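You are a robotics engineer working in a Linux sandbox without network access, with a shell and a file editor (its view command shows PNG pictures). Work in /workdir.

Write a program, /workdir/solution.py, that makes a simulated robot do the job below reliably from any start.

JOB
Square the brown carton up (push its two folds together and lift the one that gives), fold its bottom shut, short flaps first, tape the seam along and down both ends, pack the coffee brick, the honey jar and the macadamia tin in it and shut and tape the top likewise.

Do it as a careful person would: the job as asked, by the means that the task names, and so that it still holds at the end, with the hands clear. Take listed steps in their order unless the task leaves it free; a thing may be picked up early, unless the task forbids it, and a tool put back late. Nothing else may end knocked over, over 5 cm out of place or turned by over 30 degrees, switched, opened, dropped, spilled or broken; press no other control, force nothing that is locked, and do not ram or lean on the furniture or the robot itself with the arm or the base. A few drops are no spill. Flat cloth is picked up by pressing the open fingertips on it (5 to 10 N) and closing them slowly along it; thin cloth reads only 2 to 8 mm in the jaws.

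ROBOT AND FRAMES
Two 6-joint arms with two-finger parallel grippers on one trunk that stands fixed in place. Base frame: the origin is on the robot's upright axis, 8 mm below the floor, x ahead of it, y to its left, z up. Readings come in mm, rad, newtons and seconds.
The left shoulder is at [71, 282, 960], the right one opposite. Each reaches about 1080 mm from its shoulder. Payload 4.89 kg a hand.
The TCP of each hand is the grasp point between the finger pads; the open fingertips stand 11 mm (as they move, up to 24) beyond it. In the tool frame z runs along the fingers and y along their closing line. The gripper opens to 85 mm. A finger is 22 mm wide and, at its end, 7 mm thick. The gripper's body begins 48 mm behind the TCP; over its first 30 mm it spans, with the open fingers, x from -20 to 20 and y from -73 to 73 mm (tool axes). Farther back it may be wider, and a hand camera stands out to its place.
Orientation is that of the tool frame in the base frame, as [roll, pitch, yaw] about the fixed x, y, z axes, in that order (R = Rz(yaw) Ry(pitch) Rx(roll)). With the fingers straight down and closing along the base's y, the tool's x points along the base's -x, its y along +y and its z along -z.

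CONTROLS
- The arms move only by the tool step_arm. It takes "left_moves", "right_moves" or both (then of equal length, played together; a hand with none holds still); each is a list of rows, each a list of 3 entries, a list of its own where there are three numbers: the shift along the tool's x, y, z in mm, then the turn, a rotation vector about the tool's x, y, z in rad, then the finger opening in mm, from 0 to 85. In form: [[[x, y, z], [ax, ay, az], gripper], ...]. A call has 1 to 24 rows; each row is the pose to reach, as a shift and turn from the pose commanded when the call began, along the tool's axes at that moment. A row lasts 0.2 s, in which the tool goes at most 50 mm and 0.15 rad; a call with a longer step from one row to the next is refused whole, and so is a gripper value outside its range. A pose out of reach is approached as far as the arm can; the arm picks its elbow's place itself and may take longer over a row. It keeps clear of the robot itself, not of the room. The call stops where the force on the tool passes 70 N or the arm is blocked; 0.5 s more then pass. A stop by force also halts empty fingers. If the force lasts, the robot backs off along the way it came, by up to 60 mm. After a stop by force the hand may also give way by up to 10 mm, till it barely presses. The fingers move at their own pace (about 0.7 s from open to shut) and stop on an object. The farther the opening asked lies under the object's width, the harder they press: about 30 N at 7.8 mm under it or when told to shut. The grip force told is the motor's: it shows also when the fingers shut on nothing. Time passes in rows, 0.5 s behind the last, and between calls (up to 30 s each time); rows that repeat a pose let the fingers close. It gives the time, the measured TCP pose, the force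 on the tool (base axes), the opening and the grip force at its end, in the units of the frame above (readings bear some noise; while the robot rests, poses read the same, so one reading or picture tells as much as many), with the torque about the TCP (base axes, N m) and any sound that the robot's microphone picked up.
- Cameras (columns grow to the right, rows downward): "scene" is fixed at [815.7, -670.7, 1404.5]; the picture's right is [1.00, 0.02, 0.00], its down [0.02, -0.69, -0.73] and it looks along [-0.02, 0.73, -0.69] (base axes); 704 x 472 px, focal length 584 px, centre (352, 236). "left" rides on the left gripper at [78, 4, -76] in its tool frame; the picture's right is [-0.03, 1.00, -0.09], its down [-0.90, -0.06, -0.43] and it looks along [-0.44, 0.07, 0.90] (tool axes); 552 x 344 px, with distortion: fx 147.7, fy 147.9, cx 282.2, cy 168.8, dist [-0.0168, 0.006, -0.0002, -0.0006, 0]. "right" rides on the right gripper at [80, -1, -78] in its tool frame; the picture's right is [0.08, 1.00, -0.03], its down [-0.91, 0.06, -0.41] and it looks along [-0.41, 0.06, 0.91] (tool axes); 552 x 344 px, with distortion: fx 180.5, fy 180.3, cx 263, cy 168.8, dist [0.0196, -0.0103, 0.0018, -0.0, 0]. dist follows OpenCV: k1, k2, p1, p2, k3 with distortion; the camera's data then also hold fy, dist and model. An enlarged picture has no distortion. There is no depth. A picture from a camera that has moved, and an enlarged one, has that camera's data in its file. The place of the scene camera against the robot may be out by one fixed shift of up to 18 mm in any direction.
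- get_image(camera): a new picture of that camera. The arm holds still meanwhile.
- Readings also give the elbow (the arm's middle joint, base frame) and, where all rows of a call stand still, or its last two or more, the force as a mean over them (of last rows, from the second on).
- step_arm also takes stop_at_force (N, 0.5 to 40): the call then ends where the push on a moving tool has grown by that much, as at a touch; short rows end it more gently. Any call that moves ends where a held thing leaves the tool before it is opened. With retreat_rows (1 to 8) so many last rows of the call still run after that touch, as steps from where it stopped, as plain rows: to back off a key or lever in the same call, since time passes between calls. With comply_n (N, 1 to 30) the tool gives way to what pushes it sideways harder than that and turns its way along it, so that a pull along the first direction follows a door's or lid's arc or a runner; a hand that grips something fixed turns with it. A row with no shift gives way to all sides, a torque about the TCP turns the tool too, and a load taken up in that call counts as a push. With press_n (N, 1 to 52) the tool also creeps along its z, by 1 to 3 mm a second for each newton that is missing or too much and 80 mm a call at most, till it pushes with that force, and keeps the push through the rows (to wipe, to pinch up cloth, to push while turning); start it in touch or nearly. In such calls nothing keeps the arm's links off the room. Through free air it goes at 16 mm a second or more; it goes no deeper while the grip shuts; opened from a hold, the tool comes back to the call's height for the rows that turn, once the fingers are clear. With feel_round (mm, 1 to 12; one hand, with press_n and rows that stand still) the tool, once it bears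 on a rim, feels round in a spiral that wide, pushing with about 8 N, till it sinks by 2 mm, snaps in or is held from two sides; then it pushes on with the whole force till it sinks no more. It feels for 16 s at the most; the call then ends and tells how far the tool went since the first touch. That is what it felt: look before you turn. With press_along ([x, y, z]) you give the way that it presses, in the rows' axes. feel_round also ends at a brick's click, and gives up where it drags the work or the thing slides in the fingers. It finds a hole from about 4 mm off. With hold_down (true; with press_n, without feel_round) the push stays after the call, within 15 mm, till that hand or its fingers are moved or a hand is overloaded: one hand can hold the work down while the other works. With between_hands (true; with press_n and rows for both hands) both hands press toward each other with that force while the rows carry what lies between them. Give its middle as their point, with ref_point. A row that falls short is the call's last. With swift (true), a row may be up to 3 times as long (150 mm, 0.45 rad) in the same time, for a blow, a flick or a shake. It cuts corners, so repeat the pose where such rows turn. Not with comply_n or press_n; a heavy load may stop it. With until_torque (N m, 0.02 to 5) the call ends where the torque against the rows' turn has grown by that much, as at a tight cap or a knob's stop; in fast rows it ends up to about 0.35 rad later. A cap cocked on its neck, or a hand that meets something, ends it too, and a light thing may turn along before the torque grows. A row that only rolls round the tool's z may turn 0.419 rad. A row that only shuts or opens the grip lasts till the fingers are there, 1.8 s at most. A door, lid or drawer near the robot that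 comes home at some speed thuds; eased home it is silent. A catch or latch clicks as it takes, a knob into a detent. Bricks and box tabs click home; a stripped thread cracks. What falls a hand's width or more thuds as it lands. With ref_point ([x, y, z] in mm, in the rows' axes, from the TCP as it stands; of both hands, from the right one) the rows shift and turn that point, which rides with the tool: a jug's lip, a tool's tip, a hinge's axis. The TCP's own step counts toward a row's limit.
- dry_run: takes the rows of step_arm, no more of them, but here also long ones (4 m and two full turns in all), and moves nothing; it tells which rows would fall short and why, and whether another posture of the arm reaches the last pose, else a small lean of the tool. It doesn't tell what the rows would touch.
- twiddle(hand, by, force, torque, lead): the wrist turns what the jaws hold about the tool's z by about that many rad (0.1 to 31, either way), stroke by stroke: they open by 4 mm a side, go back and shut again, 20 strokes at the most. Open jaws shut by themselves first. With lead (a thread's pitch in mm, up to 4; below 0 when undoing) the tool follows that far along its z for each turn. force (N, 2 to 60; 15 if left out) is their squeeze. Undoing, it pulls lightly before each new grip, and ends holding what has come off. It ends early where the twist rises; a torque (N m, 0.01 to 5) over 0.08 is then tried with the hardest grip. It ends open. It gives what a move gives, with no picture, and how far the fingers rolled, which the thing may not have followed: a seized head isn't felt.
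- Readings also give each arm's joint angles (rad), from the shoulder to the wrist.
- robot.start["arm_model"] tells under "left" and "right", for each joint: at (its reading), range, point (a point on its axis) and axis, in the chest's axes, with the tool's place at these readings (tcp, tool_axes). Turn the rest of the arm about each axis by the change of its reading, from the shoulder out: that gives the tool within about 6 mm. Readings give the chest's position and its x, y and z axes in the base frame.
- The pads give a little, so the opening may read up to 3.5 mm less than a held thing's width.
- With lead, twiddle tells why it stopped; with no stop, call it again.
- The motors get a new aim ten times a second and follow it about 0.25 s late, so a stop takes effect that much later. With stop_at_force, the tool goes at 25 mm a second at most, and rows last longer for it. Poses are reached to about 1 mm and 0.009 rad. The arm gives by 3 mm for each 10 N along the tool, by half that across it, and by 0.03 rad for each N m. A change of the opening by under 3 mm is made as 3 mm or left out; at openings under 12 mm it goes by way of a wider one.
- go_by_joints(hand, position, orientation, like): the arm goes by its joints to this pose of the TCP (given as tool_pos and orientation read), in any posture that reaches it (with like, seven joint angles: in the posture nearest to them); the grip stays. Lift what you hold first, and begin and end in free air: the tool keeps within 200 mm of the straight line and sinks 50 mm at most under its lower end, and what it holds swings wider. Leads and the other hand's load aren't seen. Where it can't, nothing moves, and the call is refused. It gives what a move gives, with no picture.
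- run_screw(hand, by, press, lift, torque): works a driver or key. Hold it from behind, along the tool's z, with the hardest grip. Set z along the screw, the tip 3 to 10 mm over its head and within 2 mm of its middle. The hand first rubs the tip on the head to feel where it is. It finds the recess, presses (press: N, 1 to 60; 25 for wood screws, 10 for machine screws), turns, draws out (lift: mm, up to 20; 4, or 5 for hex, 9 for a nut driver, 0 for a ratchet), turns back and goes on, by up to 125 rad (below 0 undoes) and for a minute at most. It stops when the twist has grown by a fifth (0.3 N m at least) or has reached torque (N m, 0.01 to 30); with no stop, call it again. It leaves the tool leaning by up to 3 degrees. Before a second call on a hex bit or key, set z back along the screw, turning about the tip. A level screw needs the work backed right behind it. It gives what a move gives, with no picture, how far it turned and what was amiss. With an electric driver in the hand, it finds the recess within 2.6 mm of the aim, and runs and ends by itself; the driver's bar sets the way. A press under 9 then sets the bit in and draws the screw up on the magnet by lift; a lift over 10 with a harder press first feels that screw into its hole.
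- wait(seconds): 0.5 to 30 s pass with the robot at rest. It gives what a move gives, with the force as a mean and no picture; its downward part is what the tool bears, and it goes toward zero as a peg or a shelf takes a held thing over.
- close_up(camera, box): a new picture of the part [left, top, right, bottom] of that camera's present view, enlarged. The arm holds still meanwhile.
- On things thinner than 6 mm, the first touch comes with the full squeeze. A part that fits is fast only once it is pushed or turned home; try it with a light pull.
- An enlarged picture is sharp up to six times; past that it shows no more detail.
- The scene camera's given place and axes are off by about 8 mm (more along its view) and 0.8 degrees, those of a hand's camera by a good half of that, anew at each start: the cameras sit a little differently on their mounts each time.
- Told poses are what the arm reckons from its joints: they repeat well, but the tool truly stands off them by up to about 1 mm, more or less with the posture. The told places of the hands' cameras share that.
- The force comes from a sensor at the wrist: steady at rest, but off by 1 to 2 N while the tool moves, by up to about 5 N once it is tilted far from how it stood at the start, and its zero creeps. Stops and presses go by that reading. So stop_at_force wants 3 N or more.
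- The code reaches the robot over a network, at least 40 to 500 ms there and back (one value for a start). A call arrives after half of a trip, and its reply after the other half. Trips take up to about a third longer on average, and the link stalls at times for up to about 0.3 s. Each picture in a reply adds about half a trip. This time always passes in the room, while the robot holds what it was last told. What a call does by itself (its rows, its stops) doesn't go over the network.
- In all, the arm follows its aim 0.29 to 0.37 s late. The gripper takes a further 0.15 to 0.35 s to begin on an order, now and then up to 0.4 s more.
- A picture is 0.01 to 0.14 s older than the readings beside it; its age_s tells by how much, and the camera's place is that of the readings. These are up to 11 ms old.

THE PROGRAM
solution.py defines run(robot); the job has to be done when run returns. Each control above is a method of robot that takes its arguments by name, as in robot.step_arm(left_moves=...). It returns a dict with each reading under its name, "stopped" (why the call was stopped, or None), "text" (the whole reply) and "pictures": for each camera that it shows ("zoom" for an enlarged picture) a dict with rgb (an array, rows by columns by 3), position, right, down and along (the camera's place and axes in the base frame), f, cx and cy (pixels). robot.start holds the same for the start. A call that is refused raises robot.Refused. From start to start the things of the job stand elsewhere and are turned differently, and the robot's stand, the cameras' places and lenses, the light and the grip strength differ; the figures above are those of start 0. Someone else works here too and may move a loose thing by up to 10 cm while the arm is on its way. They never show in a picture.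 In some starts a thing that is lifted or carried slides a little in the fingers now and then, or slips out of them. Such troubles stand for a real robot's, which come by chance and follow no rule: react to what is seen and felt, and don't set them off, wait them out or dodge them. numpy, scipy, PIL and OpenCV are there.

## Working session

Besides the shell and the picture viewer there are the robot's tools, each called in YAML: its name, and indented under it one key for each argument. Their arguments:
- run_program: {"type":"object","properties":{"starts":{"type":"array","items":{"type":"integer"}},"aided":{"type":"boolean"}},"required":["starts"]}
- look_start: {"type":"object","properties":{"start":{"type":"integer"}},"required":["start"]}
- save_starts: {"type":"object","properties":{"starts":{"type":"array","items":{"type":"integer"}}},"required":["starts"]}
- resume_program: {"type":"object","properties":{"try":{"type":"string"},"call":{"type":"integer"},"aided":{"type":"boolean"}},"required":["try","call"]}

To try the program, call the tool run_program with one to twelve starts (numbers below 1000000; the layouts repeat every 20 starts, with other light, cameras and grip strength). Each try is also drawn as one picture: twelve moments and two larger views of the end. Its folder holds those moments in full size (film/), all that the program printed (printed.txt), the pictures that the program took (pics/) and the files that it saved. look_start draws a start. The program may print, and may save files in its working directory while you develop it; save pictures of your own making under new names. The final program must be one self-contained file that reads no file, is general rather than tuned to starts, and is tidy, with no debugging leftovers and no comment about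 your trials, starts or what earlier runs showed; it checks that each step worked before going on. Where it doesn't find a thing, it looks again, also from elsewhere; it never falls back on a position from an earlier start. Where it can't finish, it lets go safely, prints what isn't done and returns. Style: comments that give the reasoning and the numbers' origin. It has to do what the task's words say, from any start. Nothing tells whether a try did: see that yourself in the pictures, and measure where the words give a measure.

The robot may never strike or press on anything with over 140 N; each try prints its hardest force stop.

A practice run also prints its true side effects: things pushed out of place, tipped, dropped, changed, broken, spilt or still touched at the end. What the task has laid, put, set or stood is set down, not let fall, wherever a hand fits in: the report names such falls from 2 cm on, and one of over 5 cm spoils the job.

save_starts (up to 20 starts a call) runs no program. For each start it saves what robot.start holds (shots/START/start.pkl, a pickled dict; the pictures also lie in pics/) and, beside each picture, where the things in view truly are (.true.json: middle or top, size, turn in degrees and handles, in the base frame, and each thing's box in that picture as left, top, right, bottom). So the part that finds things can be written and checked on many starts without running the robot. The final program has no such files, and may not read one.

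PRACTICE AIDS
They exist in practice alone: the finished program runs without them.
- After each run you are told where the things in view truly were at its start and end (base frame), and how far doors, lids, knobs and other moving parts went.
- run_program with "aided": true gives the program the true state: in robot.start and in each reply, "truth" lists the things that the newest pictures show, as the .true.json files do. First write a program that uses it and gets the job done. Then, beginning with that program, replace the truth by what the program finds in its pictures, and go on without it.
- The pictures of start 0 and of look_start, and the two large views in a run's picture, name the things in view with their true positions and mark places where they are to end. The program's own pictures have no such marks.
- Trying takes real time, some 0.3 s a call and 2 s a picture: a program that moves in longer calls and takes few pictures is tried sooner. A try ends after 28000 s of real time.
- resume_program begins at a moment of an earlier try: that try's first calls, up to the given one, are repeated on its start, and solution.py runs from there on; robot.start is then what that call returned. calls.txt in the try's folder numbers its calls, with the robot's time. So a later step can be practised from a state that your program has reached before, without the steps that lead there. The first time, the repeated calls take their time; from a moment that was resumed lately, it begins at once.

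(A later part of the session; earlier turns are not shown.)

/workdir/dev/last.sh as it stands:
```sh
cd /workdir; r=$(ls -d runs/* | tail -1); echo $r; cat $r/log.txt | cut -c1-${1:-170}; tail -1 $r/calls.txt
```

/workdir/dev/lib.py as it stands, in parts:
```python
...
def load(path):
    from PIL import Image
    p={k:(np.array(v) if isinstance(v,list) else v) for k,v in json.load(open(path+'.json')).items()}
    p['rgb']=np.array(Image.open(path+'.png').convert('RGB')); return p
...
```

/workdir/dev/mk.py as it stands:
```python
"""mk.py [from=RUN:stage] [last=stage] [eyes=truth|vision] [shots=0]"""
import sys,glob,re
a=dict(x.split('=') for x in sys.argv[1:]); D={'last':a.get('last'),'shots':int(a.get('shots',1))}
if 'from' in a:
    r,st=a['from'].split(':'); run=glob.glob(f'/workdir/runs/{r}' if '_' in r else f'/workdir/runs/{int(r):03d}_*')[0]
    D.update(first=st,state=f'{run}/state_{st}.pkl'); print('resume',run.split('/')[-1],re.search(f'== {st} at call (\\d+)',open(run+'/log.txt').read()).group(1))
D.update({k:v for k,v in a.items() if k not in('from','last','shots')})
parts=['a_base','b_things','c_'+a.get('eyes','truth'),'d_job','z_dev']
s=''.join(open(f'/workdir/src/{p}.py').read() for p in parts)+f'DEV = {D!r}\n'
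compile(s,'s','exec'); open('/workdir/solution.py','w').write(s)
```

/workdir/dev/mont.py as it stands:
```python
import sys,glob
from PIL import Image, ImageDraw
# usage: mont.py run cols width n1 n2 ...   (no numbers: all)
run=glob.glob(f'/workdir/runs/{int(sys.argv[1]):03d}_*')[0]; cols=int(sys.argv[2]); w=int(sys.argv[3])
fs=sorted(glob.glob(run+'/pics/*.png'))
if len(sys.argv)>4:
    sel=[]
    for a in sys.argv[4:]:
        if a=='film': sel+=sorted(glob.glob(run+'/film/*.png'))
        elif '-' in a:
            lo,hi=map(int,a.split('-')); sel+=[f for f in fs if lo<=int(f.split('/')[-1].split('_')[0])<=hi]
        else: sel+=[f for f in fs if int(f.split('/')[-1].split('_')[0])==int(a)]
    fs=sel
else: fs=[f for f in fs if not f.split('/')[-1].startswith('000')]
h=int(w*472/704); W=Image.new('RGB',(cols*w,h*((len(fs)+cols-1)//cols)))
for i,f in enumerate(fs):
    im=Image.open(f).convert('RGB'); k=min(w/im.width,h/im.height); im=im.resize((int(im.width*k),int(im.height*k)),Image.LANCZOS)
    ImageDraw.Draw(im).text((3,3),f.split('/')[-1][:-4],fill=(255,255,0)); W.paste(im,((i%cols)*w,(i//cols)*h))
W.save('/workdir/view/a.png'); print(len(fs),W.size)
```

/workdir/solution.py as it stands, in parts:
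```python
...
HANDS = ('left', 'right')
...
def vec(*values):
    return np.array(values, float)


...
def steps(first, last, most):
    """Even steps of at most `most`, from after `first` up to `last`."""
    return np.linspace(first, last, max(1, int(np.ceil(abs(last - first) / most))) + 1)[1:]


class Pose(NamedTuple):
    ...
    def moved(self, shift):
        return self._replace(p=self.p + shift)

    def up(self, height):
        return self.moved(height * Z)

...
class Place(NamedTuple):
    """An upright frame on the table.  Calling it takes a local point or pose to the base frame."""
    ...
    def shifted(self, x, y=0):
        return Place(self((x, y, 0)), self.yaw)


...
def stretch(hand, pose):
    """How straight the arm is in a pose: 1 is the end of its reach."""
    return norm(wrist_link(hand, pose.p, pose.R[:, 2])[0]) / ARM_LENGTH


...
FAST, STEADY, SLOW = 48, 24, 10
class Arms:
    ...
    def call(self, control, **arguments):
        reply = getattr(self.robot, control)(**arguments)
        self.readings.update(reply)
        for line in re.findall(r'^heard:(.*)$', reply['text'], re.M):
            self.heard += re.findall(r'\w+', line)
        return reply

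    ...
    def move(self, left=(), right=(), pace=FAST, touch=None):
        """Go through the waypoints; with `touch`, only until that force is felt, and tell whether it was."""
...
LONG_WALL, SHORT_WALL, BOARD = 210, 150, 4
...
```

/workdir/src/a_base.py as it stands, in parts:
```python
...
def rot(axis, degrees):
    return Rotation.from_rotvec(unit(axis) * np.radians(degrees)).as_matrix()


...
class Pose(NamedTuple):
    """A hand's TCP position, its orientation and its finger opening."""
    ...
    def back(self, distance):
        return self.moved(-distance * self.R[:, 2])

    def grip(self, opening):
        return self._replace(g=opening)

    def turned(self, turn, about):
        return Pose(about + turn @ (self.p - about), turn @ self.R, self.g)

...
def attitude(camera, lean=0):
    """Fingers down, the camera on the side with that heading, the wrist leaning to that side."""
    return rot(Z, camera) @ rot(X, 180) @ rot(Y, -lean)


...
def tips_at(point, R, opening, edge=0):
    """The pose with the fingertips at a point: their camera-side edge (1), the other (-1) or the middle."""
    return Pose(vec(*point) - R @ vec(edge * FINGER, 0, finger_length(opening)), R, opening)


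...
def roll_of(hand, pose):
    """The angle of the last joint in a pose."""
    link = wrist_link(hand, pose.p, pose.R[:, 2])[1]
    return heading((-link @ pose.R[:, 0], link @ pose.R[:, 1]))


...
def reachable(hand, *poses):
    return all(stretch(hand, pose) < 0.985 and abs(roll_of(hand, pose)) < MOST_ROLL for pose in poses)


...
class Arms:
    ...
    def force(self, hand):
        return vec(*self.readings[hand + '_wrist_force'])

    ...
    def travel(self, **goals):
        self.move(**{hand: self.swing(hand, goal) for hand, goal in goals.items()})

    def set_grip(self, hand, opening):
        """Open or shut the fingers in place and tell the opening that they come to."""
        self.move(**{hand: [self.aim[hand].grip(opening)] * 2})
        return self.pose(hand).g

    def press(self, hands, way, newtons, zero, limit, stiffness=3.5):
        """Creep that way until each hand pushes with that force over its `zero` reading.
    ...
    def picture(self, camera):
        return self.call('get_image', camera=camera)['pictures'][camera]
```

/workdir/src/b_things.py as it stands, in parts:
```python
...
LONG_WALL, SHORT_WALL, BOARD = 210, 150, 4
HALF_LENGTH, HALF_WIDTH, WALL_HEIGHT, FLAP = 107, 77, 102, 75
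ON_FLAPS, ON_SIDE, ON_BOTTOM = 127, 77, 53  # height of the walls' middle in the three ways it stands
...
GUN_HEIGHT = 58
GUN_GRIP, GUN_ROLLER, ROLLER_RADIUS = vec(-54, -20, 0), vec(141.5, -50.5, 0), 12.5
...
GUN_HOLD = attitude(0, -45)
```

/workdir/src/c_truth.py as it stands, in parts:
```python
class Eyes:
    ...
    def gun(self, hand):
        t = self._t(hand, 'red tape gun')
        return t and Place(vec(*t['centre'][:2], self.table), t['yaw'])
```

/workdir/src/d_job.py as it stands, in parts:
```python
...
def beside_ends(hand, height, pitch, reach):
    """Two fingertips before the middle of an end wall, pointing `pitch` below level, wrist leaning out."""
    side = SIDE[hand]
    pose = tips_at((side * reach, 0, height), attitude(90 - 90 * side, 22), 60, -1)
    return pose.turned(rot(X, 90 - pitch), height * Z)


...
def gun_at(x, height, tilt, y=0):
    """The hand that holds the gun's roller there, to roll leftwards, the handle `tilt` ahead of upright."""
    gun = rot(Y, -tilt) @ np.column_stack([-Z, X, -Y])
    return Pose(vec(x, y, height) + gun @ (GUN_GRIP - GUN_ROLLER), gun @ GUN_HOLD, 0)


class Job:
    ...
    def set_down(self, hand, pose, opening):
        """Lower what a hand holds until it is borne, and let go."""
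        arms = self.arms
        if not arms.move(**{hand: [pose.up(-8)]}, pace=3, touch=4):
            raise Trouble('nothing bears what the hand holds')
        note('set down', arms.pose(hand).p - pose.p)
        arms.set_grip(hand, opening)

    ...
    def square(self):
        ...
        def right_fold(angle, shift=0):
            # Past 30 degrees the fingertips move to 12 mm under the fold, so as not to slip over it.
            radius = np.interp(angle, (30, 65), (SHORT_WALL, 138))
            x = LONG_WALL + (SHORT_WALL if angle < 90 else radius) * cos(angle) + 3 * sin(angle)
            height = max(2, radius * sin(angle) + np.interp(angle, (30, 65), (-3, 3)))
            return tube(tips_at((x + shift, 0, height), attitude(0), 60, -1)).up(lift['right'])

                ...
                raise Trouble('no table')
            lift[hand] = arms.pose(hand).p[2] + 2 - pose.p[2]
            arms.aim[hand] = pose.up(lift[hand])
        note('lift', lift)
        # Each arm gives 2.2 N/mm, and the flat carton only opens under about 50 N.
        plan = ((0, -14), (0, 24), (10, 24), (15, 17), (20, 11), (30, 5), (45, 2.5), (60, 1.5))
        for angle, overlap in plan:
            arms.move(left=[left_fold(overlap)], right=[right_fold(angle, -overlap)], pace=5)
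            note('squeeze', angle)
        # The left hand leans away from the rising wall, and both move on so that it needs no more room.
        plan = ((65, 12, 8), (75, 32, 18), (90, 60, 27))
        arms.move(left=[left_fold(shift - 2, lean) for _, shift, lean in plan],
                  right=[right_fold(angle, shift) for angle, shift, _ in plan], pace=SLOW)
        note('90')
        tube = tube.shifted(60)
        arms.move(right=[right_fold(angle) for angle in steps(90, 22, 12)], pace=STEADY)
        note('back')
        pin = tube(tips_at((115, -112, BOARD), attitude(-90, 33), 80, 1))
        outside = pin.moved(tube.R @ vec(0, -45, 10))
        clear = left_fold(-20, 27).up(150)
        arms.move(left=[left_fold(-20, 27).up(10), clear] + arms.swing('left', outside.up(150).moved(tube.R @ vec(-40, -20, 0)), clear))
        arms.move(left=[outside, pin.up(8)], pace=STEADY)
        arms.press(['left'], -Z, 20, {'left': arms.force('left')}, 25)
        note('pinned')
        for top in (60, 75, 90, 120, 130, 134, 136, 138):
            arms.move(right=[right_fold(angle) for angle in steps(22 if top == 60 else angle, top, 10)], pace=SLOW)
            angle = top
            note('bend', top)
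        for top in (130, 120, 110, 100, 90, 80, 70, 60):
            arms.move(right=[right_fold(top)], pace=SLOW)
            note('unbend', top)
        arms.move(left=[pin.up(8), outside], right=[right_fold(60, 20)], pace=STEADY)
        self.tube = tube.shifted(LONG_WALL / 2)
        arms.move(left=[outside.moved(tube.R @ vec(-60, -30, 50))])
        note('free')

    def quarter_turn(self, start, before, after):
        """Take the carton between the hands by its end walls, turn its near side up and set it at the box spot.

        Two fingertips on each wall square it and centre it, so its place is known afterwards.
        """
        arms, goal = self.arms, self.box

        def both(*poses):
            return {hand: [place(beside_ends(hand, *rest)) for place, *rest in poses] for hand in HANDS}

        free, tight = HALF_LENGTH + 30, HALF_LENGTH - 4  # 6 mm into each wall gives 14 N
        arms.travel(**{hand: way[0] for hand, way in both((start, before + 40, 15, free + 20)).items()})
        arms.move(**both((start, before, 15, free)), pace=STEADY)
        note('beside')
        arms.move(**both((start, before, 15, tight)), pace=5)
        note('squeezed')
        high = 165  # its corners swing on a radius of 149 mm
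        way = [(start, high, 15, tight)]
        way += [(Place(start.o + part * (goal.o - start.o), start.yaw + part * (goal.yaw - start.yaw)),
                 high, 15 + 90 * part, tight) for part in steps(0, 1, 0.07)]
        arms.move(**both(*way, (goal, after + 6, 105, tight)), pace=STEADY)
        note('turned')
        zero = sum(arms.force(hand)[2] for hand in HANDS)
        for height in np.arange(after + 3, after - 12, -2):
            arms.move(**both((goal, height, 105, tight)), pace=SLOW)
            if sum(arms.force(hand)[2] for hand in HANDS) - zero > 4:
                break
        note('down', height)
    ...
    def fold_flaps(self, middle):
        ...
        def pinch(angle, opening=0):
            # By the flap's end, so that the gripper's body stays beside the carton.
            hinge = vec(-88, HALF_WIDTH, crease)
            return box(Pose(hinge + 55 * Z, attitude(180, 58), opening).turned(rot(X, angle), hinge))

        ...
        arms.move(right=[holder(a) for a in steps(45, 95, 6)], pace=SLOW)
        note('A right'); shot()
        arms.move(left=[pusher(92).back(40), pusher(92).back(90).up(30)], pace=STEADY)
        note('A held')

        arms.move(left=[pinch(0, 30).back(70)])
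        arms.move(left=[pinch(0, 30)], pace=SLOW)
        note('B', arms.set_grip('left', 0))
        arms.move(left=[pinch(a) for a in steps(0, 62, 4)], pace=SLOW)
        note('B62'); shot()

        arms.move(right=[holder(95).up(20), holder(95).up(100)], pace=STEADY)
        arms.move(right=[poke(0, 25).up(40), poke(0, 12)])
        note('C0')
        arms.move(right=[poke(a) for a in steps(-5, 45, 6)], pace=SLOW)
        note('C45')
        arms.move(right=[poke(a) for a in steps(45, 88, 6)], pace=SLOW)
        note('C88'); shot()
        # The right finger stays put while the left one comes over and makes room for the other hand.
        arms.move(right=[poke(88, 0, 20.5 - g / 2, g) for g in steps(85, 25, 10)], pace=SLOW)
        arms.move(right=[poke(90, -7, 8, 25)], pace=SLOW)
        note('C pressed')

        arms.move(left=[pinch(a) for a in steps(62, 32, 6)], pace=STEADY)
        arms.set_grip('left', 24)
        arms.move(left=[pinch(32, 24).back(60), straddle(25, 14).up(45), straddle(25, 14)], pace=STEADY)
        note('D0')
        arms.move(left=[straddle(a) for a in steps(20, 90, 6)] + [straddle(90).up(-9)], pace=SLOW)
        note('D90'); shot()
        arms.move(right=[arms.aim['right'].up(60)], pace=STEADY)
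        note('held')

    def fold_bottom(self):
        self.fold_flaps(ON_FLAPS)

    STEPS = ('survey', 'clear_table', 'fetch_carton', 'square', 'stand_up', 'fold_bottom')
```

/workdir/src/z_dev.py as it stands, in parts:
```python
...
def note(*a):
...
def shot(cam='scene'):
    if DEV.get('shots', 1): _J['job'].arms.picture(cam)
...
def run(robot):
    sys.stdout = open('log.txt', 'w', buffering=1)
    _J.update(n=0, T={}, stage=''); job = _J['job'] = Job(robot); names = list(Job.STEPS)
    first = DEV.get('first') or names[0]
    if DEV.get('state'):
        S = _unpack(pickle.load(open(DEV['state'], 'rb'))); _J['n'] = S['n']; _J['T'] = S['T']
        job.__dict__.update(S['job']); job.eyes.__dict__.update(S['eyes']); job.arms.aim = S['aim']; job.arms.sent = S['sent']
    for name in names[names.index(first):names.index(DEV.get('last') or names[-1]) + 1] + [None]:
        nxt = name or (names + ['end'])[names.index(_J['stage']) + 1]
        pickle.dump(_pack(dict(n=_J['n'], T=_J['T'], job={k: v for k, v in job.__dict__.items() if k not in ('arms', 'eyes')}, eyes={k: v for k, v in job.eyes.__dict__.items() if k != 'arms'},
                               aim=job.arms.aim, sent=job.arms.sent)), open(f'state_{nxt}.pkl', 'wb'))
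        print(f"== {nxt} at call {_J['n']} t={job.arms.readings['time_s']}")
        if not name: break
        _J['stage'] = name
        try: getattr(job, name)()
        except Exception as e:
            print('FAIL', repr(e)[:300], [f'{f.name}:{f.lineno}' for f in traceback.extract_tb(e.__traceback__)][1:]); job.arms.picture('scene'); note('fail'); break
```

```bash
cd /workdir && sh dev/last.sh 200
```

```text
runs/037_start11
== survey at call 0 t=0.0
7 table 732.6 (843,-195,-87) (920,-537,17) (837,145,69) (736,98,-69) (984,182,29) | th2 b:0,-0,0,0 t:0,-0,0,0 c=[839, -120, 734] -87/0 L0,0,-0 R1,1,2
== clear_table at call 8 t=16.6
13 took coffee brick 49.5 | th2 b:0,-0,0,0 t:0,-0,0,? c=[839, -120, 734] -87/0 L-0,-1,1 R0,1,-1
17 set down [ 0.2 -0.5  0.4] | th2 b:0,-0,0,0 t:0,-0,0,? c=[839, -120, 734] -87/0 L-1,-0,1 R0,1,-1
24 took honey jar 50.1 | th2 b:0,-0,0,0 t:0,-0,0,? c=[839, -120, 734] -87/0 L0,1,1 R-0,1,-0
28 set down [0.6 0.6 0.2] | th2 b:0,-0,0,0 t:0,-0,?,0 c=[839, -120, 734] -87/0 L-0,-0,-1 R0,1,-0
== fetch_carton at call 31 t=58.1
40 pressed | th2 b:0,-0,0,0 t:0,-0,0,0 c=[839, -120, 734] -87/0 L-2,-2,12 R1,-2,11
  [41] stopped in row 3 (left hand): the held thing left the tool; the commanded pose is now the measured o 
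42 dragged (803,-10,-88) | th2 b:0,-0,0,0 t:0,-0,0,0 c=[805, -16, 734] -88/0 L6,-1,14 R6,0,12
  [43] stopped in row 1 (right hand): the held thing left the tool; the commanded pose is now the measured  
== square at call 46 t=81.8
50 lift -0.2 -0.5 | th2 b:0,-0,0,0 t:0,-0,0,0 c=[805, -13, 734] -88/0 L0,0,-0 R0,0,2
51 squeeze 0 | th2 b:0,-0,0,0 t:0,-0,0,0 c=[805, -13, 734] -88/0 L0,-0,0 R0,1,-0
52 squeeze 0 | th2 b:0,-0,0,0 t:0,-0,0,0 c=[806, -13, 734] -88/0 L-59,13,7 R57,-14,1
53 squeeze 10 | th12 b:0,-0,0,0 t:0,-0,0,0 c=[806, -13, 734] -88/0 L-60,14,7 R57,-16,8
54 squeeze 15 | th17 b:0,-0,0,0 t:0,-0,0,0 c=[807, -13, 734] -88/0 L-42,11,5 R40,-8,9
55 squeeze 20 | th22 b:0,-0,0,0 t:0,-0,0,0 c=[806, -13, 734] -88/0 L-28,9,4 R26,-5,6
56 squeeze 30 | th31 b:0,-0,0,0 t:0,-0,0,0 c=[805, -14, 734] -88/0 L-13,5,1 R13,-3,5
57 squeeze 45 | th46 b:0,-0,0,0 t:0,-0,0,0 c=[805, -14, 734] -88/0 L-10,3,0 R9,0,5
58 squeeze 60 | th62 b:0,-0,0,0 t:0,-0,0,0 box[-13  41  70] -15/0 L-3,1,-1 R3,0,1
59 90 | th94 b:0,-0,0,0 t:0,-0,0,0 box[ 7 35 84] -15/3 L-2,1,-2 R2,0,1
60 back | th35 b:0,-0,0,0 t:0,-0,0,0 c=[806, -73, 734] -88/0 L-1,1,-1 R-1,1,0
68 pinned | th34 b:0,-0,-0,0 t:0,-0,0,0 c=[814, -71, 734] -91/0 L-0,2,17 R-0,1,0
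69 bend 60 | th56 b:0,-4,2,11 t:0,-0,0,0 c=[815, -67, 737] -89/2 L-9,1,21 R12,2,-0
70 bend 75 | th70 b:0,-6,2,24 t:0,-0,0,0 box[25 37 76] -15/2 L-11,1,19 R8,2,3
71 bend 90 | th87 b:0,-2,1,30 t:0,-0,0,0 box[ 5 44 79] -15/1 L-9,2,19 R5,2,2
72 bend 120 | th117 b:-2,-1,-0,9 t:0,-0,0,0 box[-32  56  70] -15/0 L-6,1,18 R3,0,2
73 bend 130 | th127 b:-2,-1,-2,3 t:0,-0,1,0 box[-43  60  64] -15/1 L-8,-1,18 R4,1,5
74 bend 134 | th132 b:-2,-3,-1,6 t:0,-0,1,0 box[-47  60  59] -15/0 L-8,-0,18 R2,1,3
75 bend 136 | th134 b:-2,-7,-1,6 t:0,-0,1,0 box[-50  61  57] -15/0 L-7,-0,18 R1,1,2
76 bend 138 | th135 b:-2,-8,-1,6 t:0,-0,1,0 box[-50  61  56] -15/0 L-7,0,18 R7,-3,7
77 unbend 130 | th131 b:-2,1,-2,6 t:0,-0,1,0 box[-46  60  61] -15/1 L-7,-0,18 R1,1,0
78 unbend 120 | th131 b:-2,1,-2,6 t:0,-0,1,0 box[-46  60  61] -15/1 L-7,-1,18 R-0,1,-0
79 unbend 110 | th131 b:-2,1,-2,6 t:0,-0,1,0 box[-46  60  61] -15/1 L-6,2,18 R-0,1,1
80 unbend 100 | th131 b:-2,1,-2,6 t:0,-0,1,0 box[-46  60  61] -15/1 L-5,2,17 R-0,1,-1
81 unbend 90 | th131 b:-2,1,-2,6 t:0,-0,1,0 box[-46  60  61] -15/1 L-6,2,18 R-0,1,-0
82 unbend 80 | th131 b:-2,1,-2,6 t:0,-0,1,0 box[-46  60  61] -15/1 L-6,2,18 R-0,1,0
83 unbend 70 | th131 b:-2,1,-2,6 t:0,-0,1,0 box[-46  60  61] -15/1 L-5,2,17 R-0,1,-0
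84 unbend 60 | th131 b:-2,1,-2,6 t:0,-0,1,0 box[-46  60  61] -15/1 L-6,2,18 R-1,1,0
  [85] stopped in row 3 (left hand): the held thing left the tool; the commanded pose is now the measured o 
87 free | th85 b:-2,1,0,7 t:0,-0,1,0 box[ 7 47 78] -16/0 L0,1,-1 R-0,1,0
== stand_up at call 87 t=155.3
87 155.3 s step_arm
```

```bash
cd /workdir && python3 - <<'EOF'
p='src/d_job.py'; s=open(p).read()
s=s.replace("tips_at((115, -112, BOARD), attitude(-90, 33), 80, 1)","tips_at((117, -118, BOARD), attitude(-90, 42), 34, 1)")
s=s.replace("for top in (60, 75, 90, 120, 130, 134, 136, 138):","for top in (60, 90, 130, 137):").replace("for top in (130, 120, 110, 100, 90, 80, 70, 60):","for top in (120, 105, 90, 75, 60):")
s=s.replace("            note('squeeze', angle)\n","")
open(p,'w').write(s)
EOF
python3 dev/mk.py from=37:square
```

```text
resume 037_start11 46
```

resume_program:
  try: "037_start11"
  call: 46
  aided: true

```text
start 11: the program ran to its end; ended at 161 s after 38 calls; force stops 0; side effects: farm carton right is still touched; farm carton left bottom is still touched; picture: runs/038_start11/film.png
truly, at the start (base frame, mm): brown carton middle [839.0, -120.0, 734.0], turned -87.0 degrees; coffee brick middle [837.0, 145.0, 757.0], turned 69.0 degrees; brown carton inside top [794.0, -122.0, 811.0], turned -87.0 degrees; honey jar middle [736.0, 98.0, 765.0], turned -69.0 degrees; macadamia tin middle [984.0, 182.0, 761.0], turned 29.0 degrees; brown carton back bottom flap middle [758.0, -274.0, 743.0], turned to 0.0 degrees (shut 90.0, open 0.0); brown carton right bottom flap middle [764.0, -304.0, 737.0], turned to -0.0 degrees (shut 90.0, open 0.0); brown carton back wall middle [847.0, -270.0, 743.0], turned to 178.0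 degrees (shut 90.0, open 0.0); brown carton front bottom flap middle [750.0, -125.0, 734.0], turned to 0.0 degrees (shut 90.0, open 0.0); brown carton right wall middle [848.0, -300.0, 737.0], turned to 2.0 degrees (shut 90.0, open 0.0); brown carton left bottom flap middle [753.0, -94.0, 740.0], turned to 0.0 degrees (shut 90.0, open 0.0); brown carton left wall middle [837.0, -90.0, 740.0], turned to 2.0 degrees (shut 90.0, open 0.0); brown carton right top flap middle [933.0, -295.0, 737.0], turned to -0.0 degrees (shut 90.0, open 0.0); brown carton back top flap middle [936.0, -265.0, 743.0], turned to 0.0 degrees (shut 90.0, open 0.0)
truly, at the end (base frame, mm): brown carton middle [867.0, -12.0, 737.0], turned -107.0 degrees; coffee brick middle [791.0, 239.0, 757.0], turned -13.0 degrees; brown carton inside top [823.0, 3.0, 813.0], turned -107.0 degrees; honey jar middle [811.0, 340.0, 765.0], turned -67.0 degrees; macadamia tin middle [984.0, 182.0, 761.0], turned 29.0 degrees; brown carton left bottom flap middle [803.0, 74.0, 797.0], turned to 1.1 degrees (shut 90.0, open 0.0); brown carton right wall middle [823.0, -154.0, 802.0], turned to 54.4 degrees (shut 90.0, open 0.0); brown carton right bottom flap middle [741.0, -129.0, 799.0], turned to -0.0 degrees (shut 90.0, open 0.0); brown carton front bottom flap middle [782.0, 14.0, 736.0], turned to 1.6 degrees (shut 90.0, open 0.0); brown carton left wall middle [884.0, 50.0, 800.0], turned to 54.4 degrees (shut 90.0, open 0.0); brown carton right top flap middle [904.0, -178.0, 805.0], turned to 1.2 degrees (shut 90.0, open 0.0); brown carton back wall middle [839.0, -92.0, 865.0], turned to 125.6 degrees (shut 90.0, open 0.0); brown carton back bottom flap middle [754.0, -66.0, 862.0], turned to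 0.0 degrees (shut 90.0, open 0.0); brown carton back top flap middle [924.0, -118.0, 867.0], turned to 0.0 degrees (shut 90.0, open 0.0); brown carton left top flap middle [965.0, 26.0, 803.0], turned to 0.0 degrees (shut 90.0, open 0.0); brown carton front top flap middle [952.0, -37.0, 740.0], turned to 0.0 degrees (shut 90.0, open 0.0)
truly, parts that move: brown carton back bottom flap turns from 90 (shut) to 0 (open) degrees: 0 at the start, 0 to 0 on the way, 0 at the end; brown carton right bottom flap turns from 90 (shut) to 0 (open) degrees: -0 at the start, -0 to -0 on the way, -0 at the end; brown carton back wall turns from 90 (shut) to 0 (open) degrees: 178 at the start, 45 to 178 on the way, 125.6 at the end; brown carton front bottom flap turns from 90 (shut) to 0 (open) degrees: 0 at the start, 0 to 2.4 on the way, 1.6 at the end; brown carton right wall turns from 90 (shut) to 0 (open) degrees: 2 at the start, 2 to 135 on the way, 54.4 at the end; brown carton left bottom flap turns from 90 (shut) to 0 (open) degrees: 0 at the start, -1.6 to 1.1 on the way, 1.1 at the end; brown carton left wall turns from 90 (shut) to 0 (open) degrees: 2 at the start, 2 to 135 on the way, 54.4 at the end; brown carton right top flap turns from 90 (shut) to 0 (open) degrees: -0 at the start, -0 to 1.2 on the way, 1.2 at the end
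```

```bash
cd /workdir && sh dev/last.sh 200
```

```text
runs/038_start11
== square at call 46 t=82.0
50 lift -0.5 -0.6 | th2 b:0,-0,0,0 t:0,-0,0,0 c=[805, -13, 734] -88/0 L-1,0,0 R-0,0,1
59 90 | th93 b:0,-0,0,0 t:0,-0,0,0 box[ 8 35 84] -15/3 L-2,1,-2 R2,-0,0
60 back | th35 b:0,-0,0,0 t:0,-0,0,0 c=[806, -73, 734] -88/0 L-1,0,-0 R0,1,0
68 pinned | th34 b:0,-0,-0,0 t:0,-0,0,0 c=[806, -73, 734] -88/0 L-2,2,18 R-0,1,0
69 bend 60 | th60 b:0,-0,-0,0 t:0,-0,0,0 box[44 26 68] -15/0 L-2,2,18 R2,0,1
70 bend 90 | th90 b:0,-0,-0,0 t:0,-0,0,0 box[ 8 35 78] -15/0 L-1,3,18 R2,0,1
71 bend 130 | th131 b:0,-0,-0,0 t:0,-0,0,0 box[-39  48  60] -15/0 L-0,2,18 R1,0,1
72 bend 137 | th135 b:0,-0,-0,0 t:0,-0,0,0 box[-45  49  56] -15/0 L-2,3,18 R11,-5,10
  [73] stopped in row 4 (right hand): the held thing left the tool; the commanded pose is now the measured  
74 unbend 120 | th120 b:0,-0,-0,0 t:0,-0,0,0 box[-29  46  68] -15/0 L-3,3,21 R-0,1,0
75 unbend 105 | th105 b:0,-0,-0,0 t:0,-0,0,0 box[-12  41  75] -15/0 L-3,3,21 R-0,0,-1
76 unbend 90 | th90 b:0,-0,-0,0 t:0,-0,0,0 box[ 7 35 78] -15/0 L-3,3,21 R-0,0,1
77 unbend 75 | th80 b:0,-0,-0,0 t:0,-0,0,0 box[20 32 77] -15/0 L-3,2,21 R-0,2,0
78 unbend 60 | th80 b:0,-0,-0,0 t:0,-0,0,0 box[20 32 77] -15/0 L-3,2,21 R-0,1,-0
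80 free | th80 b:0,-0,-0,0 t:0,-0,0,0 box[20 32 77] -15/0 L-1,1,-1 R0,1,-0
== stand_up at call 80 t=151.3
82 beside | th50 b:1,-0,2,0 t:0,1,0,0 c=[863, -4, 736] -125/2 L-2,3,0 R1,-2,-0
  [83] stopped in row 7 (left hand): the arm was blocked (forearm on something outside); the commanded pose 
FAIL Trouble('stopped in row 7 (left hand): the arm was blocked (forearm on something outside); the commanded pose is now the measured one') ['stand_up:589', 'quarter_turn:570', 'move:237']
84 fail | th54 b:1,-0,2,0 t:0,1,0,0 c=[867, -12, 737] -107/2 L-3,2,-1 R1,-3,-0
84 160.6 s get_image
```

```bash
cd /workdir && python3 dev/mont.py 38 1 704
```

```text
2 (704, 944)
```

View /workdir/view/a.png

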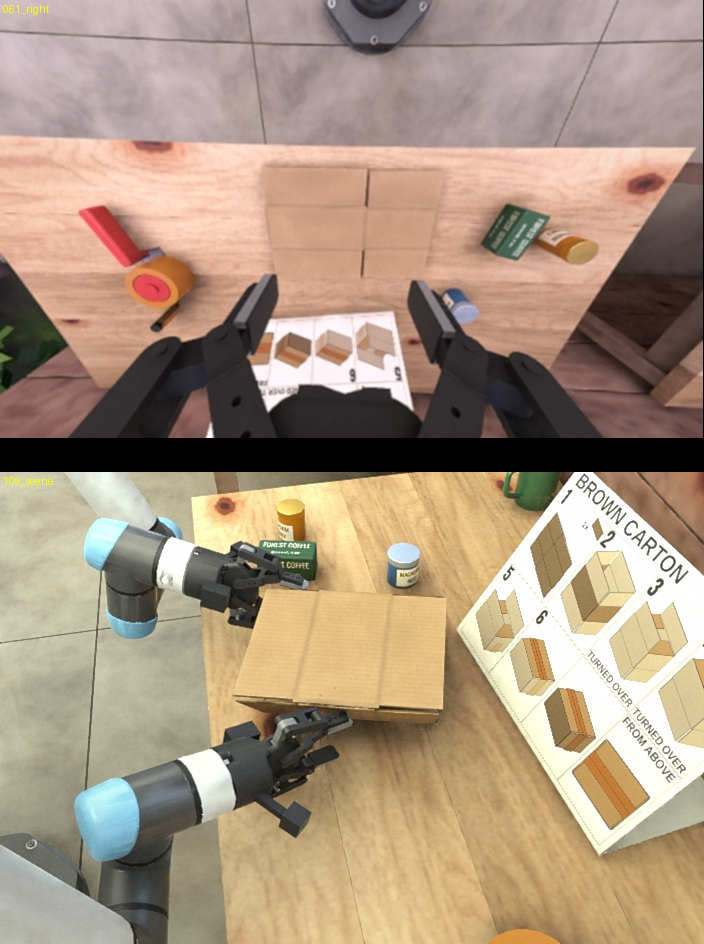

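```bash
cd /workdir && python3 - <<'EOF'
p='src/d_job.py'; s=open(p).read()
a=s.index("        for top in (60, 90, 130, 137):"); b=s.index("    def quarter_turn")
s=s[:a]+'''        arms.move(right=[right_fold(angle) for angle in steps(22, 135, 10)], pace=SLOW)
        note('bent')
        arms.call('wait', seconds=10)
        arms.move(right=[right_fold(angle) for angle in steps(135, 60, 10)], pace=SLOW)
        note('unbent')
        arms.move(left=[pin.up(8), outside], right=[right_fold(60, 20)], pace=STEADY)
        self.tube = tube.shifted(LONG_WALL / 2)
        arms.move(left=[outside.moved(tube.R @ vec(x, -20, 90)) for x in (-40, -220)])
        note('free')

'''+s[b:]
s=s.replace(", 15, free + 20)",", low, free + 30)").replace(", 15, free)",", low, free)").replace(", 15, tight)",", low, tight)").replace("15 + 90 * part","low + 90 * part").replace(", 105, ",", low + 90, ")
s=s.replace("        free, tight =","        low = 26  # any flatter, and the forearms come down on the table's edge\n        free, tight =")
open(p,'w').write(s)
EOF
python3 dev/mk.py from=37:square; python3 -c "
from solution import *
for h in (53,127,165):
  print([round(stretch(k,Place(vec(770,-75,748),-73)(beside_ends(k,h,116,r))),3) for k in HANDS for r in (103,137)])"
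```

```text
resume 037_start11 46
[0.843, 0.819, 0.978, 0.984]
[0.858, 0.835, 0.994, 1.0]
[0.869, 0.847, 1.005, 1.011]
```

resume_program:
  try: "037_start11"
  call: 46
  aided: true

```text
start 11: the program ran to its end; ended at 225 s after 62 calls; force stops 0; side effects: farm carton back bottom is still touched; farm carton front bottom is still touched; picture: runs/039_start11/film.png
truly, at the start (base frame, mm): brown carton middle [839.0, -120.0, 734.0], turned -87.0 degrees; coffee brick middle [837.0, 145.0, 757.0], turned 69.0 degrees; brown carton inside top [794.0, -122.0, 811.0], turned -87.0 degrees; honey jar middle [736.0, 98.0, 765.0], turned -69.0 degrees; macadamia tin middle [984.0, 182.0, 761.0], turned 29.0 degrees; brown carton back bottom flap middle [758.0, -274.0, 743.0], turned to 0.0 degrees (shut 90.0, open 0.0); brown carton right bottom flap middle [764.0, -304.0, 737.0], turned to -0.0 degrees (shut 90.0, open 0.0); brown carton back wall middle [847.0, -270.0, 743.0], turned to 178.0 degrees (shut 90.0, open 0.0); brown carton front bottom flap middle [750.0, -125.0, 734.0], turned to 0.0 degrees (shut 90.0, open 0.0); brown carton right wall middle [848.0, -300.0, 737.0], turned to 2.0 degrees (shut 90.0, open 0.0); brown carton left bottom flap middle [753.0, -94.0, 740.0], turned to 0.0 degrees (shut 90.0, open 0.0); brown carton left wall middle [837.0, -90.0, 740.0], turned to 2.0 degrees (shut 90.0, open 0.0); brown carton right top flap middle [933.0, -295.0, 737.0], turned to -0.0 degrees (shut 90.0, open 0.0); brown carton back top flap middle [936.0, -265.0, 743.0], turned to 0.0 degrees (shut 90.0, open 0.0)
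truly, at the end (base frame, mm): brown carton middle [701.0, -103.0, 859.0], turned -72.0 degrees; coffee brick middle [791.0, 239.0, 757.0], turned -13.0 degrees; brown carton inside top [774.0, -79.0, 903.0], turned -72.0 degrees; honey jar middle [811.0, 340.0, 765.0], turned -67.0 degrees; macadamia tin middle [984.0, 182.0, 761.0], turned 29.0 degrees; brown carton left bottom flap middle [753.0, -10.0, 905.0], turned to 90.0 degrees (shut 90.0, open 0.0); brown carton left wall middle [739.0, 26.0, 859.0], turned to 92.4 degrees (shut 90.0, open 0.0); brown carton front bottom flap middle [737.0, -91.0, 909.0], turned to 90.3 degrees (shut 90.0, open 0.0); brown carton back bottom flap middle [808.0, -60.0, 909.0], turned to 90.3 degrees (shut 90.0, open 0.0); brown carton right bottom flap middle [792.0, -141.0, 905.0], turned to 90.0 degrees (shut 90.0, open 0.0); brown carton back wall middle [845.0, -49.0, 859.0], turned to 87.6 degrees (shut 90.0, open 0.0); brown carton left top flap middle [739.0, 26.0, 774.0], turned to 0.0 degrees (shut 90.0, open 0.0); brown carton right wall middle [806.0, -177.0, 859.0], turned to 92.4 degrees (shut 90.0, open 0.0); brown carton back top flap middle [844.0, -49.0, 770.0], turned to 0.7 degrees (shut 90.0, open 0.0); brown carton front top flap middle [701.0, -102.0, 770.0], turned to 0.9 degrees (shut 90.0, open 0.0); brown carton right top flap middle [806.0, -177.0, 774.0], turned to -0.0 degrees (shut 90.0, open 0.0)
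truly, parts that move: brown carton back bottom flap turns from 90 (shut) to 0 (open) degrees: 0 at the start, 0 to 90.3 on the way, 90.3 at the end; brown carton right bottom flap turns from 90 (shut) to 0 (open) degrees: -0 at the start, -0 to 92.1 on the way, 90 at the end; brown carton back wall turns from 90 (shut) to 0 (open) degrees: 178 at the start, 45 to 178 on the way, 87.6 at the end; brown carton front bottom flap turns from 90 (shut) to 0 (open) degrees: 0 at the start, 0 to 90.3 on the way, 90.3 at the end; brown carton right wall turns from 90 (shut) to 0 (open) degrees: 2 at the start, 2 to 135 on the way, 92.4 at the end; brown carton left bottom flap turns from 90 (shut) to 0 (open) degrees: 0 at the start, 0 to 92.1 on the way, 90 at the end; brown carton left wall turns from 90 (shut) to 0 (open) degrees: 2 at the start, 2 to 135 on the way, 92.4 at the end; brown carton right top flap turns from 90 (shut) to 0 (open) degrees: -0 at the start, -0 to -0 on the way, -0 at the end
```

```bash
cd /workdir && sh dev/last.sh 200
```

```text
runs/039_start11
== square at call 46 t=82.0
50 lift -0.4 -0.4 |  L0,0,-0 R0,0,2
59 90 |  L-2,0,-1 R2,0,0
60 back |  L-0,1,0 R0,0,0
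67 pinned |  L-3,1,17 R-0,1,1
69 bent |  L-3,1,17 R6,-3,5
71 unbent |  L-3,1,17 R-0,1,-1
73 free |  L-1,1,-1 R-0,1,0
== stand_up at call 73 t=154.6
75 beside |  L-1,2,-1 R0,-2,0
76 squeezed |  L-15,6,-1 R15,-6,-0
77 turned |  L-16,-0,-0 R16,4,-0
80 down 126 |  L-17,0,1 R16,4,4
81 released |  L0,0,0 R0,4,-1
== fold_bottom at call 81 t=172.2
84 A0 |  L-1,0,-0 R1,2,-0
85 A45 |  L-5,-0,1 R4,2,1
86 A left |  L-3,0,4 R4,2,1
87 A right |  L-1,1,-0 R0,1,6
89 A held | th89 b:92,92,-0,0 t:0,-0,0,0 box[ -4   1 126] 0/90 L-1,1,-1 R0,2,5
92 B 3.6 | th89 b:92,92,-0,0 t:0,-0,0,0 box[ -4   1 126] 0/90 L-1,2,-0 R0,1,4
93 B62 | th89 b:92,92,-0,60 t:0,-0,0,0 box[ -4   1 126] 0/90 L-3,1,1 R-0,3,4
96 C0 | th89 b:87,88,-0,60 t:0,-0,0,0 box[ -4   1 126] 0/90 L-1,3,0 R0,1,0
97 C45 | th89 b:87,88,40,61 t:0,-0,0,0 box[ -5   4 126] 1/90 L-2,9,-1 R0,-8,2
98 C88 | th89 b:89,88,73,62 t:0,-0,-0,1 box[ -4   4 126] 1/90 L-2,9,-1 R-1,-10,17
  [100] stopped in row 6 (right hand): the held thing left the tool; the commanded pose is now the measured  
102 C pressed | th92 b:90,90,90,62 t:0,-0,0,1 box[  1   3 126] 1/90 L-1,3,1 R-4,-2,12
105 D0 | th92 b:90,90,90,33 t:0,-0,0,1 box[  1   3 126] 1/90 L-0,1,-0 R-3,-2,13
106 D90 | th92 b:90,90,90,90 t:0,-0,1,1 box[  2   3 126] 1/90 L-0,1,13 R-3,-2,12
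108 held | th92 b:90,90,90,90 t:0,-0,1,1 box[  2   3 126] 1/90 L-0,1,14 R0,-1,-0
== end at call 108 t=224.6
108 224.6 s step_arm
```

```bash
cd /workdir && python3 - <<'EOF'
p='src/d_job.py'; s=open(p).read()
s=s.replace("""    pose = tips_at((side * reach, 0, height), attitude(90 - 90 * side, 22), 60, -1)
""","""    lean = np.interp(pitch, (60, 116), (22, 33 if hand == 'right' else 22))  # the right arm needs the reach
    pose = tips_at((side * reach, 0, height), attitude(90 - 90 * side, lean), 60, -1)
""")
s=s.replace("vec(-88, HALF_WIDTH, crease)","vec(-93, HALF_WIDTH, crease)").replace("hinge + 55 * Z","hinge + 48 * Z").replace("steps(0, 62, 4)","steps(0, 59, 4)").replace("steps(62, 32, 6)","steps(59, 32, 6)")
a=s.index("    STEPS = (")
s=s[:a]+'''    # --------------------------------------------------------------------------------- tape

    def gun_grasp(self, place):
        """The grasp on the lying gun, turned a little where the last joint would meet its end stop."""
        grasp = place(Pose(GUN_GRIP + GUN_HEIGHT / 2 * Z, GUN_HOLD, 55))
        options = (grasp.turned(rot(Z, turn), grasp.p) for turn in sorted(range(-15, 16), key=abs))
        return next(pose for pose in options if reachable('right', pose, pose.back(100))
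                    and roll_of('right', pose) * roll_of('right', pose.back(100)) > 0)

    def take_gun(self):
        arms = self.arms
        grasp = self.gun_grasp(self.gun_home)
        arms.travel(right=grasp.back(100).up(130))
        grasp = self.gun_grasp(self.eyes.gun('right'))
        arms.travel(right=grasp.back(70))
        self.eyes.gun('right')
        arms.move(right=[grasp], pace=SLOW)
        note('gun', arms.set_grip('right', 0))
        arms.picture('right')
        arms.move(right=[arms.aim['right'].up(30), arms.aim['right'].back(100).up(250)], pace=STEADY)

    def return_gun(self):
        arms = self.arms
        grasp = self.gun_grasp(self.gun_home).grip(0)
        arms.travel(right=grasp.back(100).up(250))
        arms.move(right=[grasp.up(50)])
        arms.move(right=[grasp.up(12)], pace=SLOW)
        self.set_down('right', grasp, 55)
        arms.move(right=[arms.aim['right'].back(70), arms.aim['right'].back(100).up(130)], pace=STEADY)

    def roll(self, way, newtons, *points):
        """Press the roller on at the first (x, height, tilt) and roll it through the others."""
        arms = self.arms
        way = self.box.R @ way
        poses = [self.box(gun_at(*point)) for point in points]
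        arms.move(right=[poses[0].moved(-7 * way)] * 3, pace=STEADY)
        zero = {'right': arms.force('right')}
        depth = -7
        for pose, point in zip(poses, points):
            arms.move(right=[pose.moved(depth * way)] * 3, pace=6)
            f = (zero['right'] - arms.force('right')) @ way
            arms.press(['right'], way, newtons, zero, 25, stiffness=2)
            depth = (arms.aim['right'].p - pose.p) @ way
            note(point, 'f', f, 'depth', depth, 'rips', arms.heard.count('rip'), 'g', arms.pose('right').g, np.round(arms.readings['right_torque'] @ self.box.R * 10))

    def tape(self, middle):
        arms, box = self.arms, self.box
        crease = middle + WALL_HEIGHT / 2
        top, end = crease + BOARD / 2 + ROLLER_RADIUS, HALF_LENGTH + BOARD / 2 + ROLLER_RADIUS
        self.take_gun()
        arms.heard.clear()
        arms.travel(right=box(gun_at(190, 200, -20)))
        arms.picture('right')
        arms.move(right=[box(gun_at(end + 25, crease - 50, -48))])
        self.roll(-X, 5.6, *[(end, crease - down, -48) for down in (50, 35, 20, 6)])
        arms.picture('right')
        arms.move(right=[box(gun_at(*point)) for point in ((end + 8, crease, -45), (end, top + 10, -15))], pace=STEADY)
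        self.roll(-Z, 8, *[(x, top, 0) for x in (103, 70, 35, 0)])
        arms.picture('right'); shot()
        waiting = box(Pose(vec(-420, 170, crease + 190), attitude(-135, 20), 70))
        hold = arms.aim['left']
        arms.move(left=[hold.up(30), hold.up(60).back(60), waiting])
        self.roll(-Z, 8, (0, top, 0), (-35, top, 5), (-70, top, 12), (-103, top, 20))
        arms.move(right=[box(gun_at(*point)) for point in ((-106, top + 8, 25), (-end, top + 6, 50), (-end - 10, crease, 68))],
                  pace=STEADY)
        note('corner'); shot()
        hold = box(tips_at((-10, 0, crease + BOARD / 2), attitude(-135, 20), 70, 1))
        arms.move(left=[hold.up(180), hold.up(40)])
        arms.move(left=[hold.up(-9)], pace=SLOW)
        note('hold')
        self.roll(X, 7, *[(-end, crease - down, 68) for down in (6, 20, 35, 50)])
        arms.picture('right'); shot()
        touching = arms.aim['right'].moved(-4 * box.R @ X)
        arms.move(right=[touching], pace=SLOW)
        arms.move(left=[hold.up(180), waiting])
        note('left gone')
        roller = touching.p + touching.R @ GUN_HOLD.T @ (GUN_ROLLER - GUN_GRIP)
        for tilt in (50, 40, 35, 30, 25):
            arms.move(right=[touching.turned(rot(box.R @ Y, 68 - t), roller) for t in (tilt + 3, tilt)], pace=SLOW)
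            note('cut', tilt)
            if 'snap' in arms.heard:
                break
        arms.move(right=[box(gun_at(-end - 30, crease - 30, 35)), box(gun_at(-end - 20, top + 40, 20)),
                         box(gun_at(190, max(200, top + 40), -20))])
        note('taped'); shot()
        self.return_gun()

    def tape_bottom(self):
        self.tape(ON_FLAPS)

    STEPS = ('survey', 'clear_table', 'fetch_carton', 'square', 'stand_up', 'fold_bottom', 'tape_bottom')
'''
open(p,'w').write(s)
p='src/z_dev.py'; s=open(p).read()
s=s.replace("job.arms.sent = S['sent']\n","job.arms.sent = S['sent']; job.arms.picture('scene')\n")
open(p,'w').write(s)
EOF
python3 dev/mk.py from=39:fold_bottom
```

```text
resume 039_start11 81
```

resume_program:
  try: "039_start11"
  call: 81
  aided: true

```text
start 11: the program ran to its end; ended at 230 s after 30 calls; force stops 0; side effects: farm carton back bottom is still touched; farm carton front bottom is still touched; picture: runs/040_start11/film.png
truly, at the start (base frame, mm): brown carton middle [839.0, -120.0, 734.0], turned -87.0 degrees; coffee brick middle [837.0, 145.0, 757.0], turned 69.0 degrees; brown carton inside top [794.0, -122.0, 811.0], turned -87.0 degrees; honey jar middle [736.0, 98.0, 765.0], turned -69.0 degrees; macadamia tin middle [984.0, 182.0, 761.0], turned 29.0 degrees; brown carton back bottom flap middle [758.0, -274.0, 743.0], turned to 0.0 degrees (shut 90.0, open 0.0); brown carton right bottom flap middle [764.0, -304.0, 737.0], turned to -0.0 degrees (shut 90.0, open 0.0); brown carton back wall middle [847.0, -270.0, 743.0], turned to 178.0 degrees (shut 90.0, open 0.0); brown carton front bottom flap middle [750.0, -125.0, 734.0], turned to 0.0 degrees (shut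 90.0, open 0.0); brown carton right wall middle [848.0, -300.0, 737.0], turned to 2.0 degrees (shut 90.0, open 0.0); brown carton left bottom flap middle [753.0, -94.0, 740.0], turned to 0.0 degrees (shut 90.0, open 0.0); brown carton left wall middle [837.0, -90.0, 740.0], turned to 2.0 degrees (shut 90.0, open 0.0); brown carton right top flap middle [933.0, -295.0, 737.0], turned to -0.0 degrees (shut 90.0, open 0.0); brown carton back top flap middle [936.0, -265.0, 743.0], turned to 0.0 degrees (shut 90.0, open 0.0)
truly, at the end (base frame, mm): brown carton middle [700.0, -101.0, 859.0], turned -73.0 degrees; coffee brick middle [791.0, 239.0, 757.0], turned -13.0 degrees; brown carton inside top [773.0, -79.0, 903.0], turned -73.0 degrees; honey jar middle [811.0, 340.0, 765.0], turned -67.0 degrees; macadamia tin middle [984.0, 182.0, 761.0], turned 29.0 degrees; brown carton left bottom flap middle [753.0, -9.0, 905.0], turned to 90.0 degrees (shut 90.0, open 0.0); brown carton left wall middle [740.0, 27.0, 859.0], turned to 92.4 degrees (shut 90.0, open 0.0); brown carton back bottom flap middle [808.0, -61.0, 909.0], turned to 90.3 degrees (shut 90.0, open 0.0); brown carton front bottom flap middle [736.0, -90.0, 909.0], turned to 90.3 degrees (shut 90.0, open 0.0); brown carton back wall middle [844.0, -49.0, 859.0], turned to 87.6 degrees (shut 90.0, open 0.0); brown carton right bottom flap middle [791.0, -141.0, 905.0], turned to 90.0 degrees (shut 90.0, open 0.0); brown carton left top flap middle [740.0, 27.0, 774.0], turned to 0.0 degrees (shut 90.0, open 0.0); brown carton back top flap middle [844.0, -50.0, 770.0], turned to 0.6 degrees (shut 90.0, open 0.0); brown carton front top flap middle [700.0, -101.0, 770.0], turned to 1.3 degrees (shut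 90.0, open 0.0); brown carton right wall middle [804.0, -177.0, 859.0], turned to 92.4 degrees (shut 90.0, open 0.0); brown carton right top flap middle [804.0, -177.0, 774.0], turned to -0.0 degrees (shut 90.0, open 0.0)
truly, parts that move: brown carton back bottom flap turns from 90 (shut) to 0 (open) degrees: 0 at the start, 0 to 90.3 on the way, 90.3 at the end; brown carton right bottom flap turns from 90 (shut) to 0 (open) degrees: -0 at the start, -0 to 92.4 on the way, 90 at the end; brown carton back wall turns from 90 (shut) to 0 (open) degrees: 178 at the start, 45 to 178 on the way, 87.6 at the end; brown carton front bottom flap turns from 90 (shut) to 0 (open) degrees: 0 at the start, 0 to 90.3 on the way, 90.3 at the end; brown carton right wall turns from 90 (shut) to 0 (open) degrees: 2 at the start, 2 to 135 on the way, 92.4 at the end; brown carton left bottom flap turns from 90 (shut) to 0 (open) degrees: 0 at the start, 0 to 92.6 on the way, 90 at the end; brown carton left wall turns from 90 (shut) to 0 (open) degrees: 2 at the start, 2 to 135 on the way, 92.4 at the end; brown carton right top flap turns from 90 (shut) to 0 (open) degrees: -0 at the start, -0 to -0 on the way, -0 at the end
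```

```bash
cd /workdir && sh dev/last.sh 200 | tail -n +8
```

```text
93 B 3.6 | th89 b:92,92,-0,0 t:0,-0,0,0 box[ -3   1 126] 0/90 L-1,3,-0 R1,1,4
94 B62 | th89 b:93,92,-0,57 t:0,-0,0,0 box[ -3   1 126] 1/90 L-1,3,-1 R0,2,4
97 C0 | th89 b:87,88,-0,58 t:0,-0,0,0 box[ -4   1 126] 0/90 L-2,2,1 R0,-0,0
98 C45 | th89 b:87,88,40,58 t:0,-0,0,1 box[ -5   4 126] 1/90 L-2,8,-1 R0,-7,1
99 C88 | th89 b:89,89,82,58 t:0,-0,0,1 box[ -4   4 126] 1/90 L-2,7,-1 R-1,-5,8
102 C pressed | th92 b:90,90,90,58 t:0,-0,1,1 box[  1   2 126] 0/90 L0,4,-1 R-3,-2,12
105 D0 | th92 b:90,90,90,32 t:0,-0,1,1 box[  1   2 126] 0/90 L-1,2,0 R-3,-1,12
106 D90 | th92 b:90,90,90,90 t:0,-0,1,1 box[  1   2 126] 0/90 L0,2,12 R-3,-1,11
108 held | th92 b:90,90,90,90 t:0,-0,1,1 box[  1   2 126] 0/90 L-0,1,12 R0,-0,0
== tape_bottom at call 108 t=223.7
FAIL TypeError("'NoneType' object is not callable") ['tape_bottom:758', 'tape:719', 'take_gun:683', 'gun_grasp:674']
111 fail | th92 b:90,90,90,90 t:0,-0,1,1 box[  1   2 126] 0/90 L-1,1,12 R-1,-2,1
111 229.7 s get_image
```

```bash
cd /workdir && ls runs/040*/pics | tail -4; python3 - <<'EOF'
import pickle,glob
from PIL import Image
fs=sorted(glob.glob('runs/040*/pic0*.pkl'))[-2:]
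W=Image.new('RGB',(1260,472))
for i,f in enumerate(fs):
    d=pickle.load(open(f,'rb')); W.paste(Image.fromarray(d['pic']['rgb']),(i*555,0)); print([t['name'] for t in d['truth']][:3],d['pose']['right'][0])
W.save('view/a.png')
EOF
```

```text
140_right.json
140_right.png
141_scene.json
141_scene.png
['brown carton', 'coffee brick', 'brown carton inside'] [ 807.5 -591.   963.4]
['brown carton', 'coffee brick', 'brown carton inside'] [ 807.5 -591.   963.4]
```

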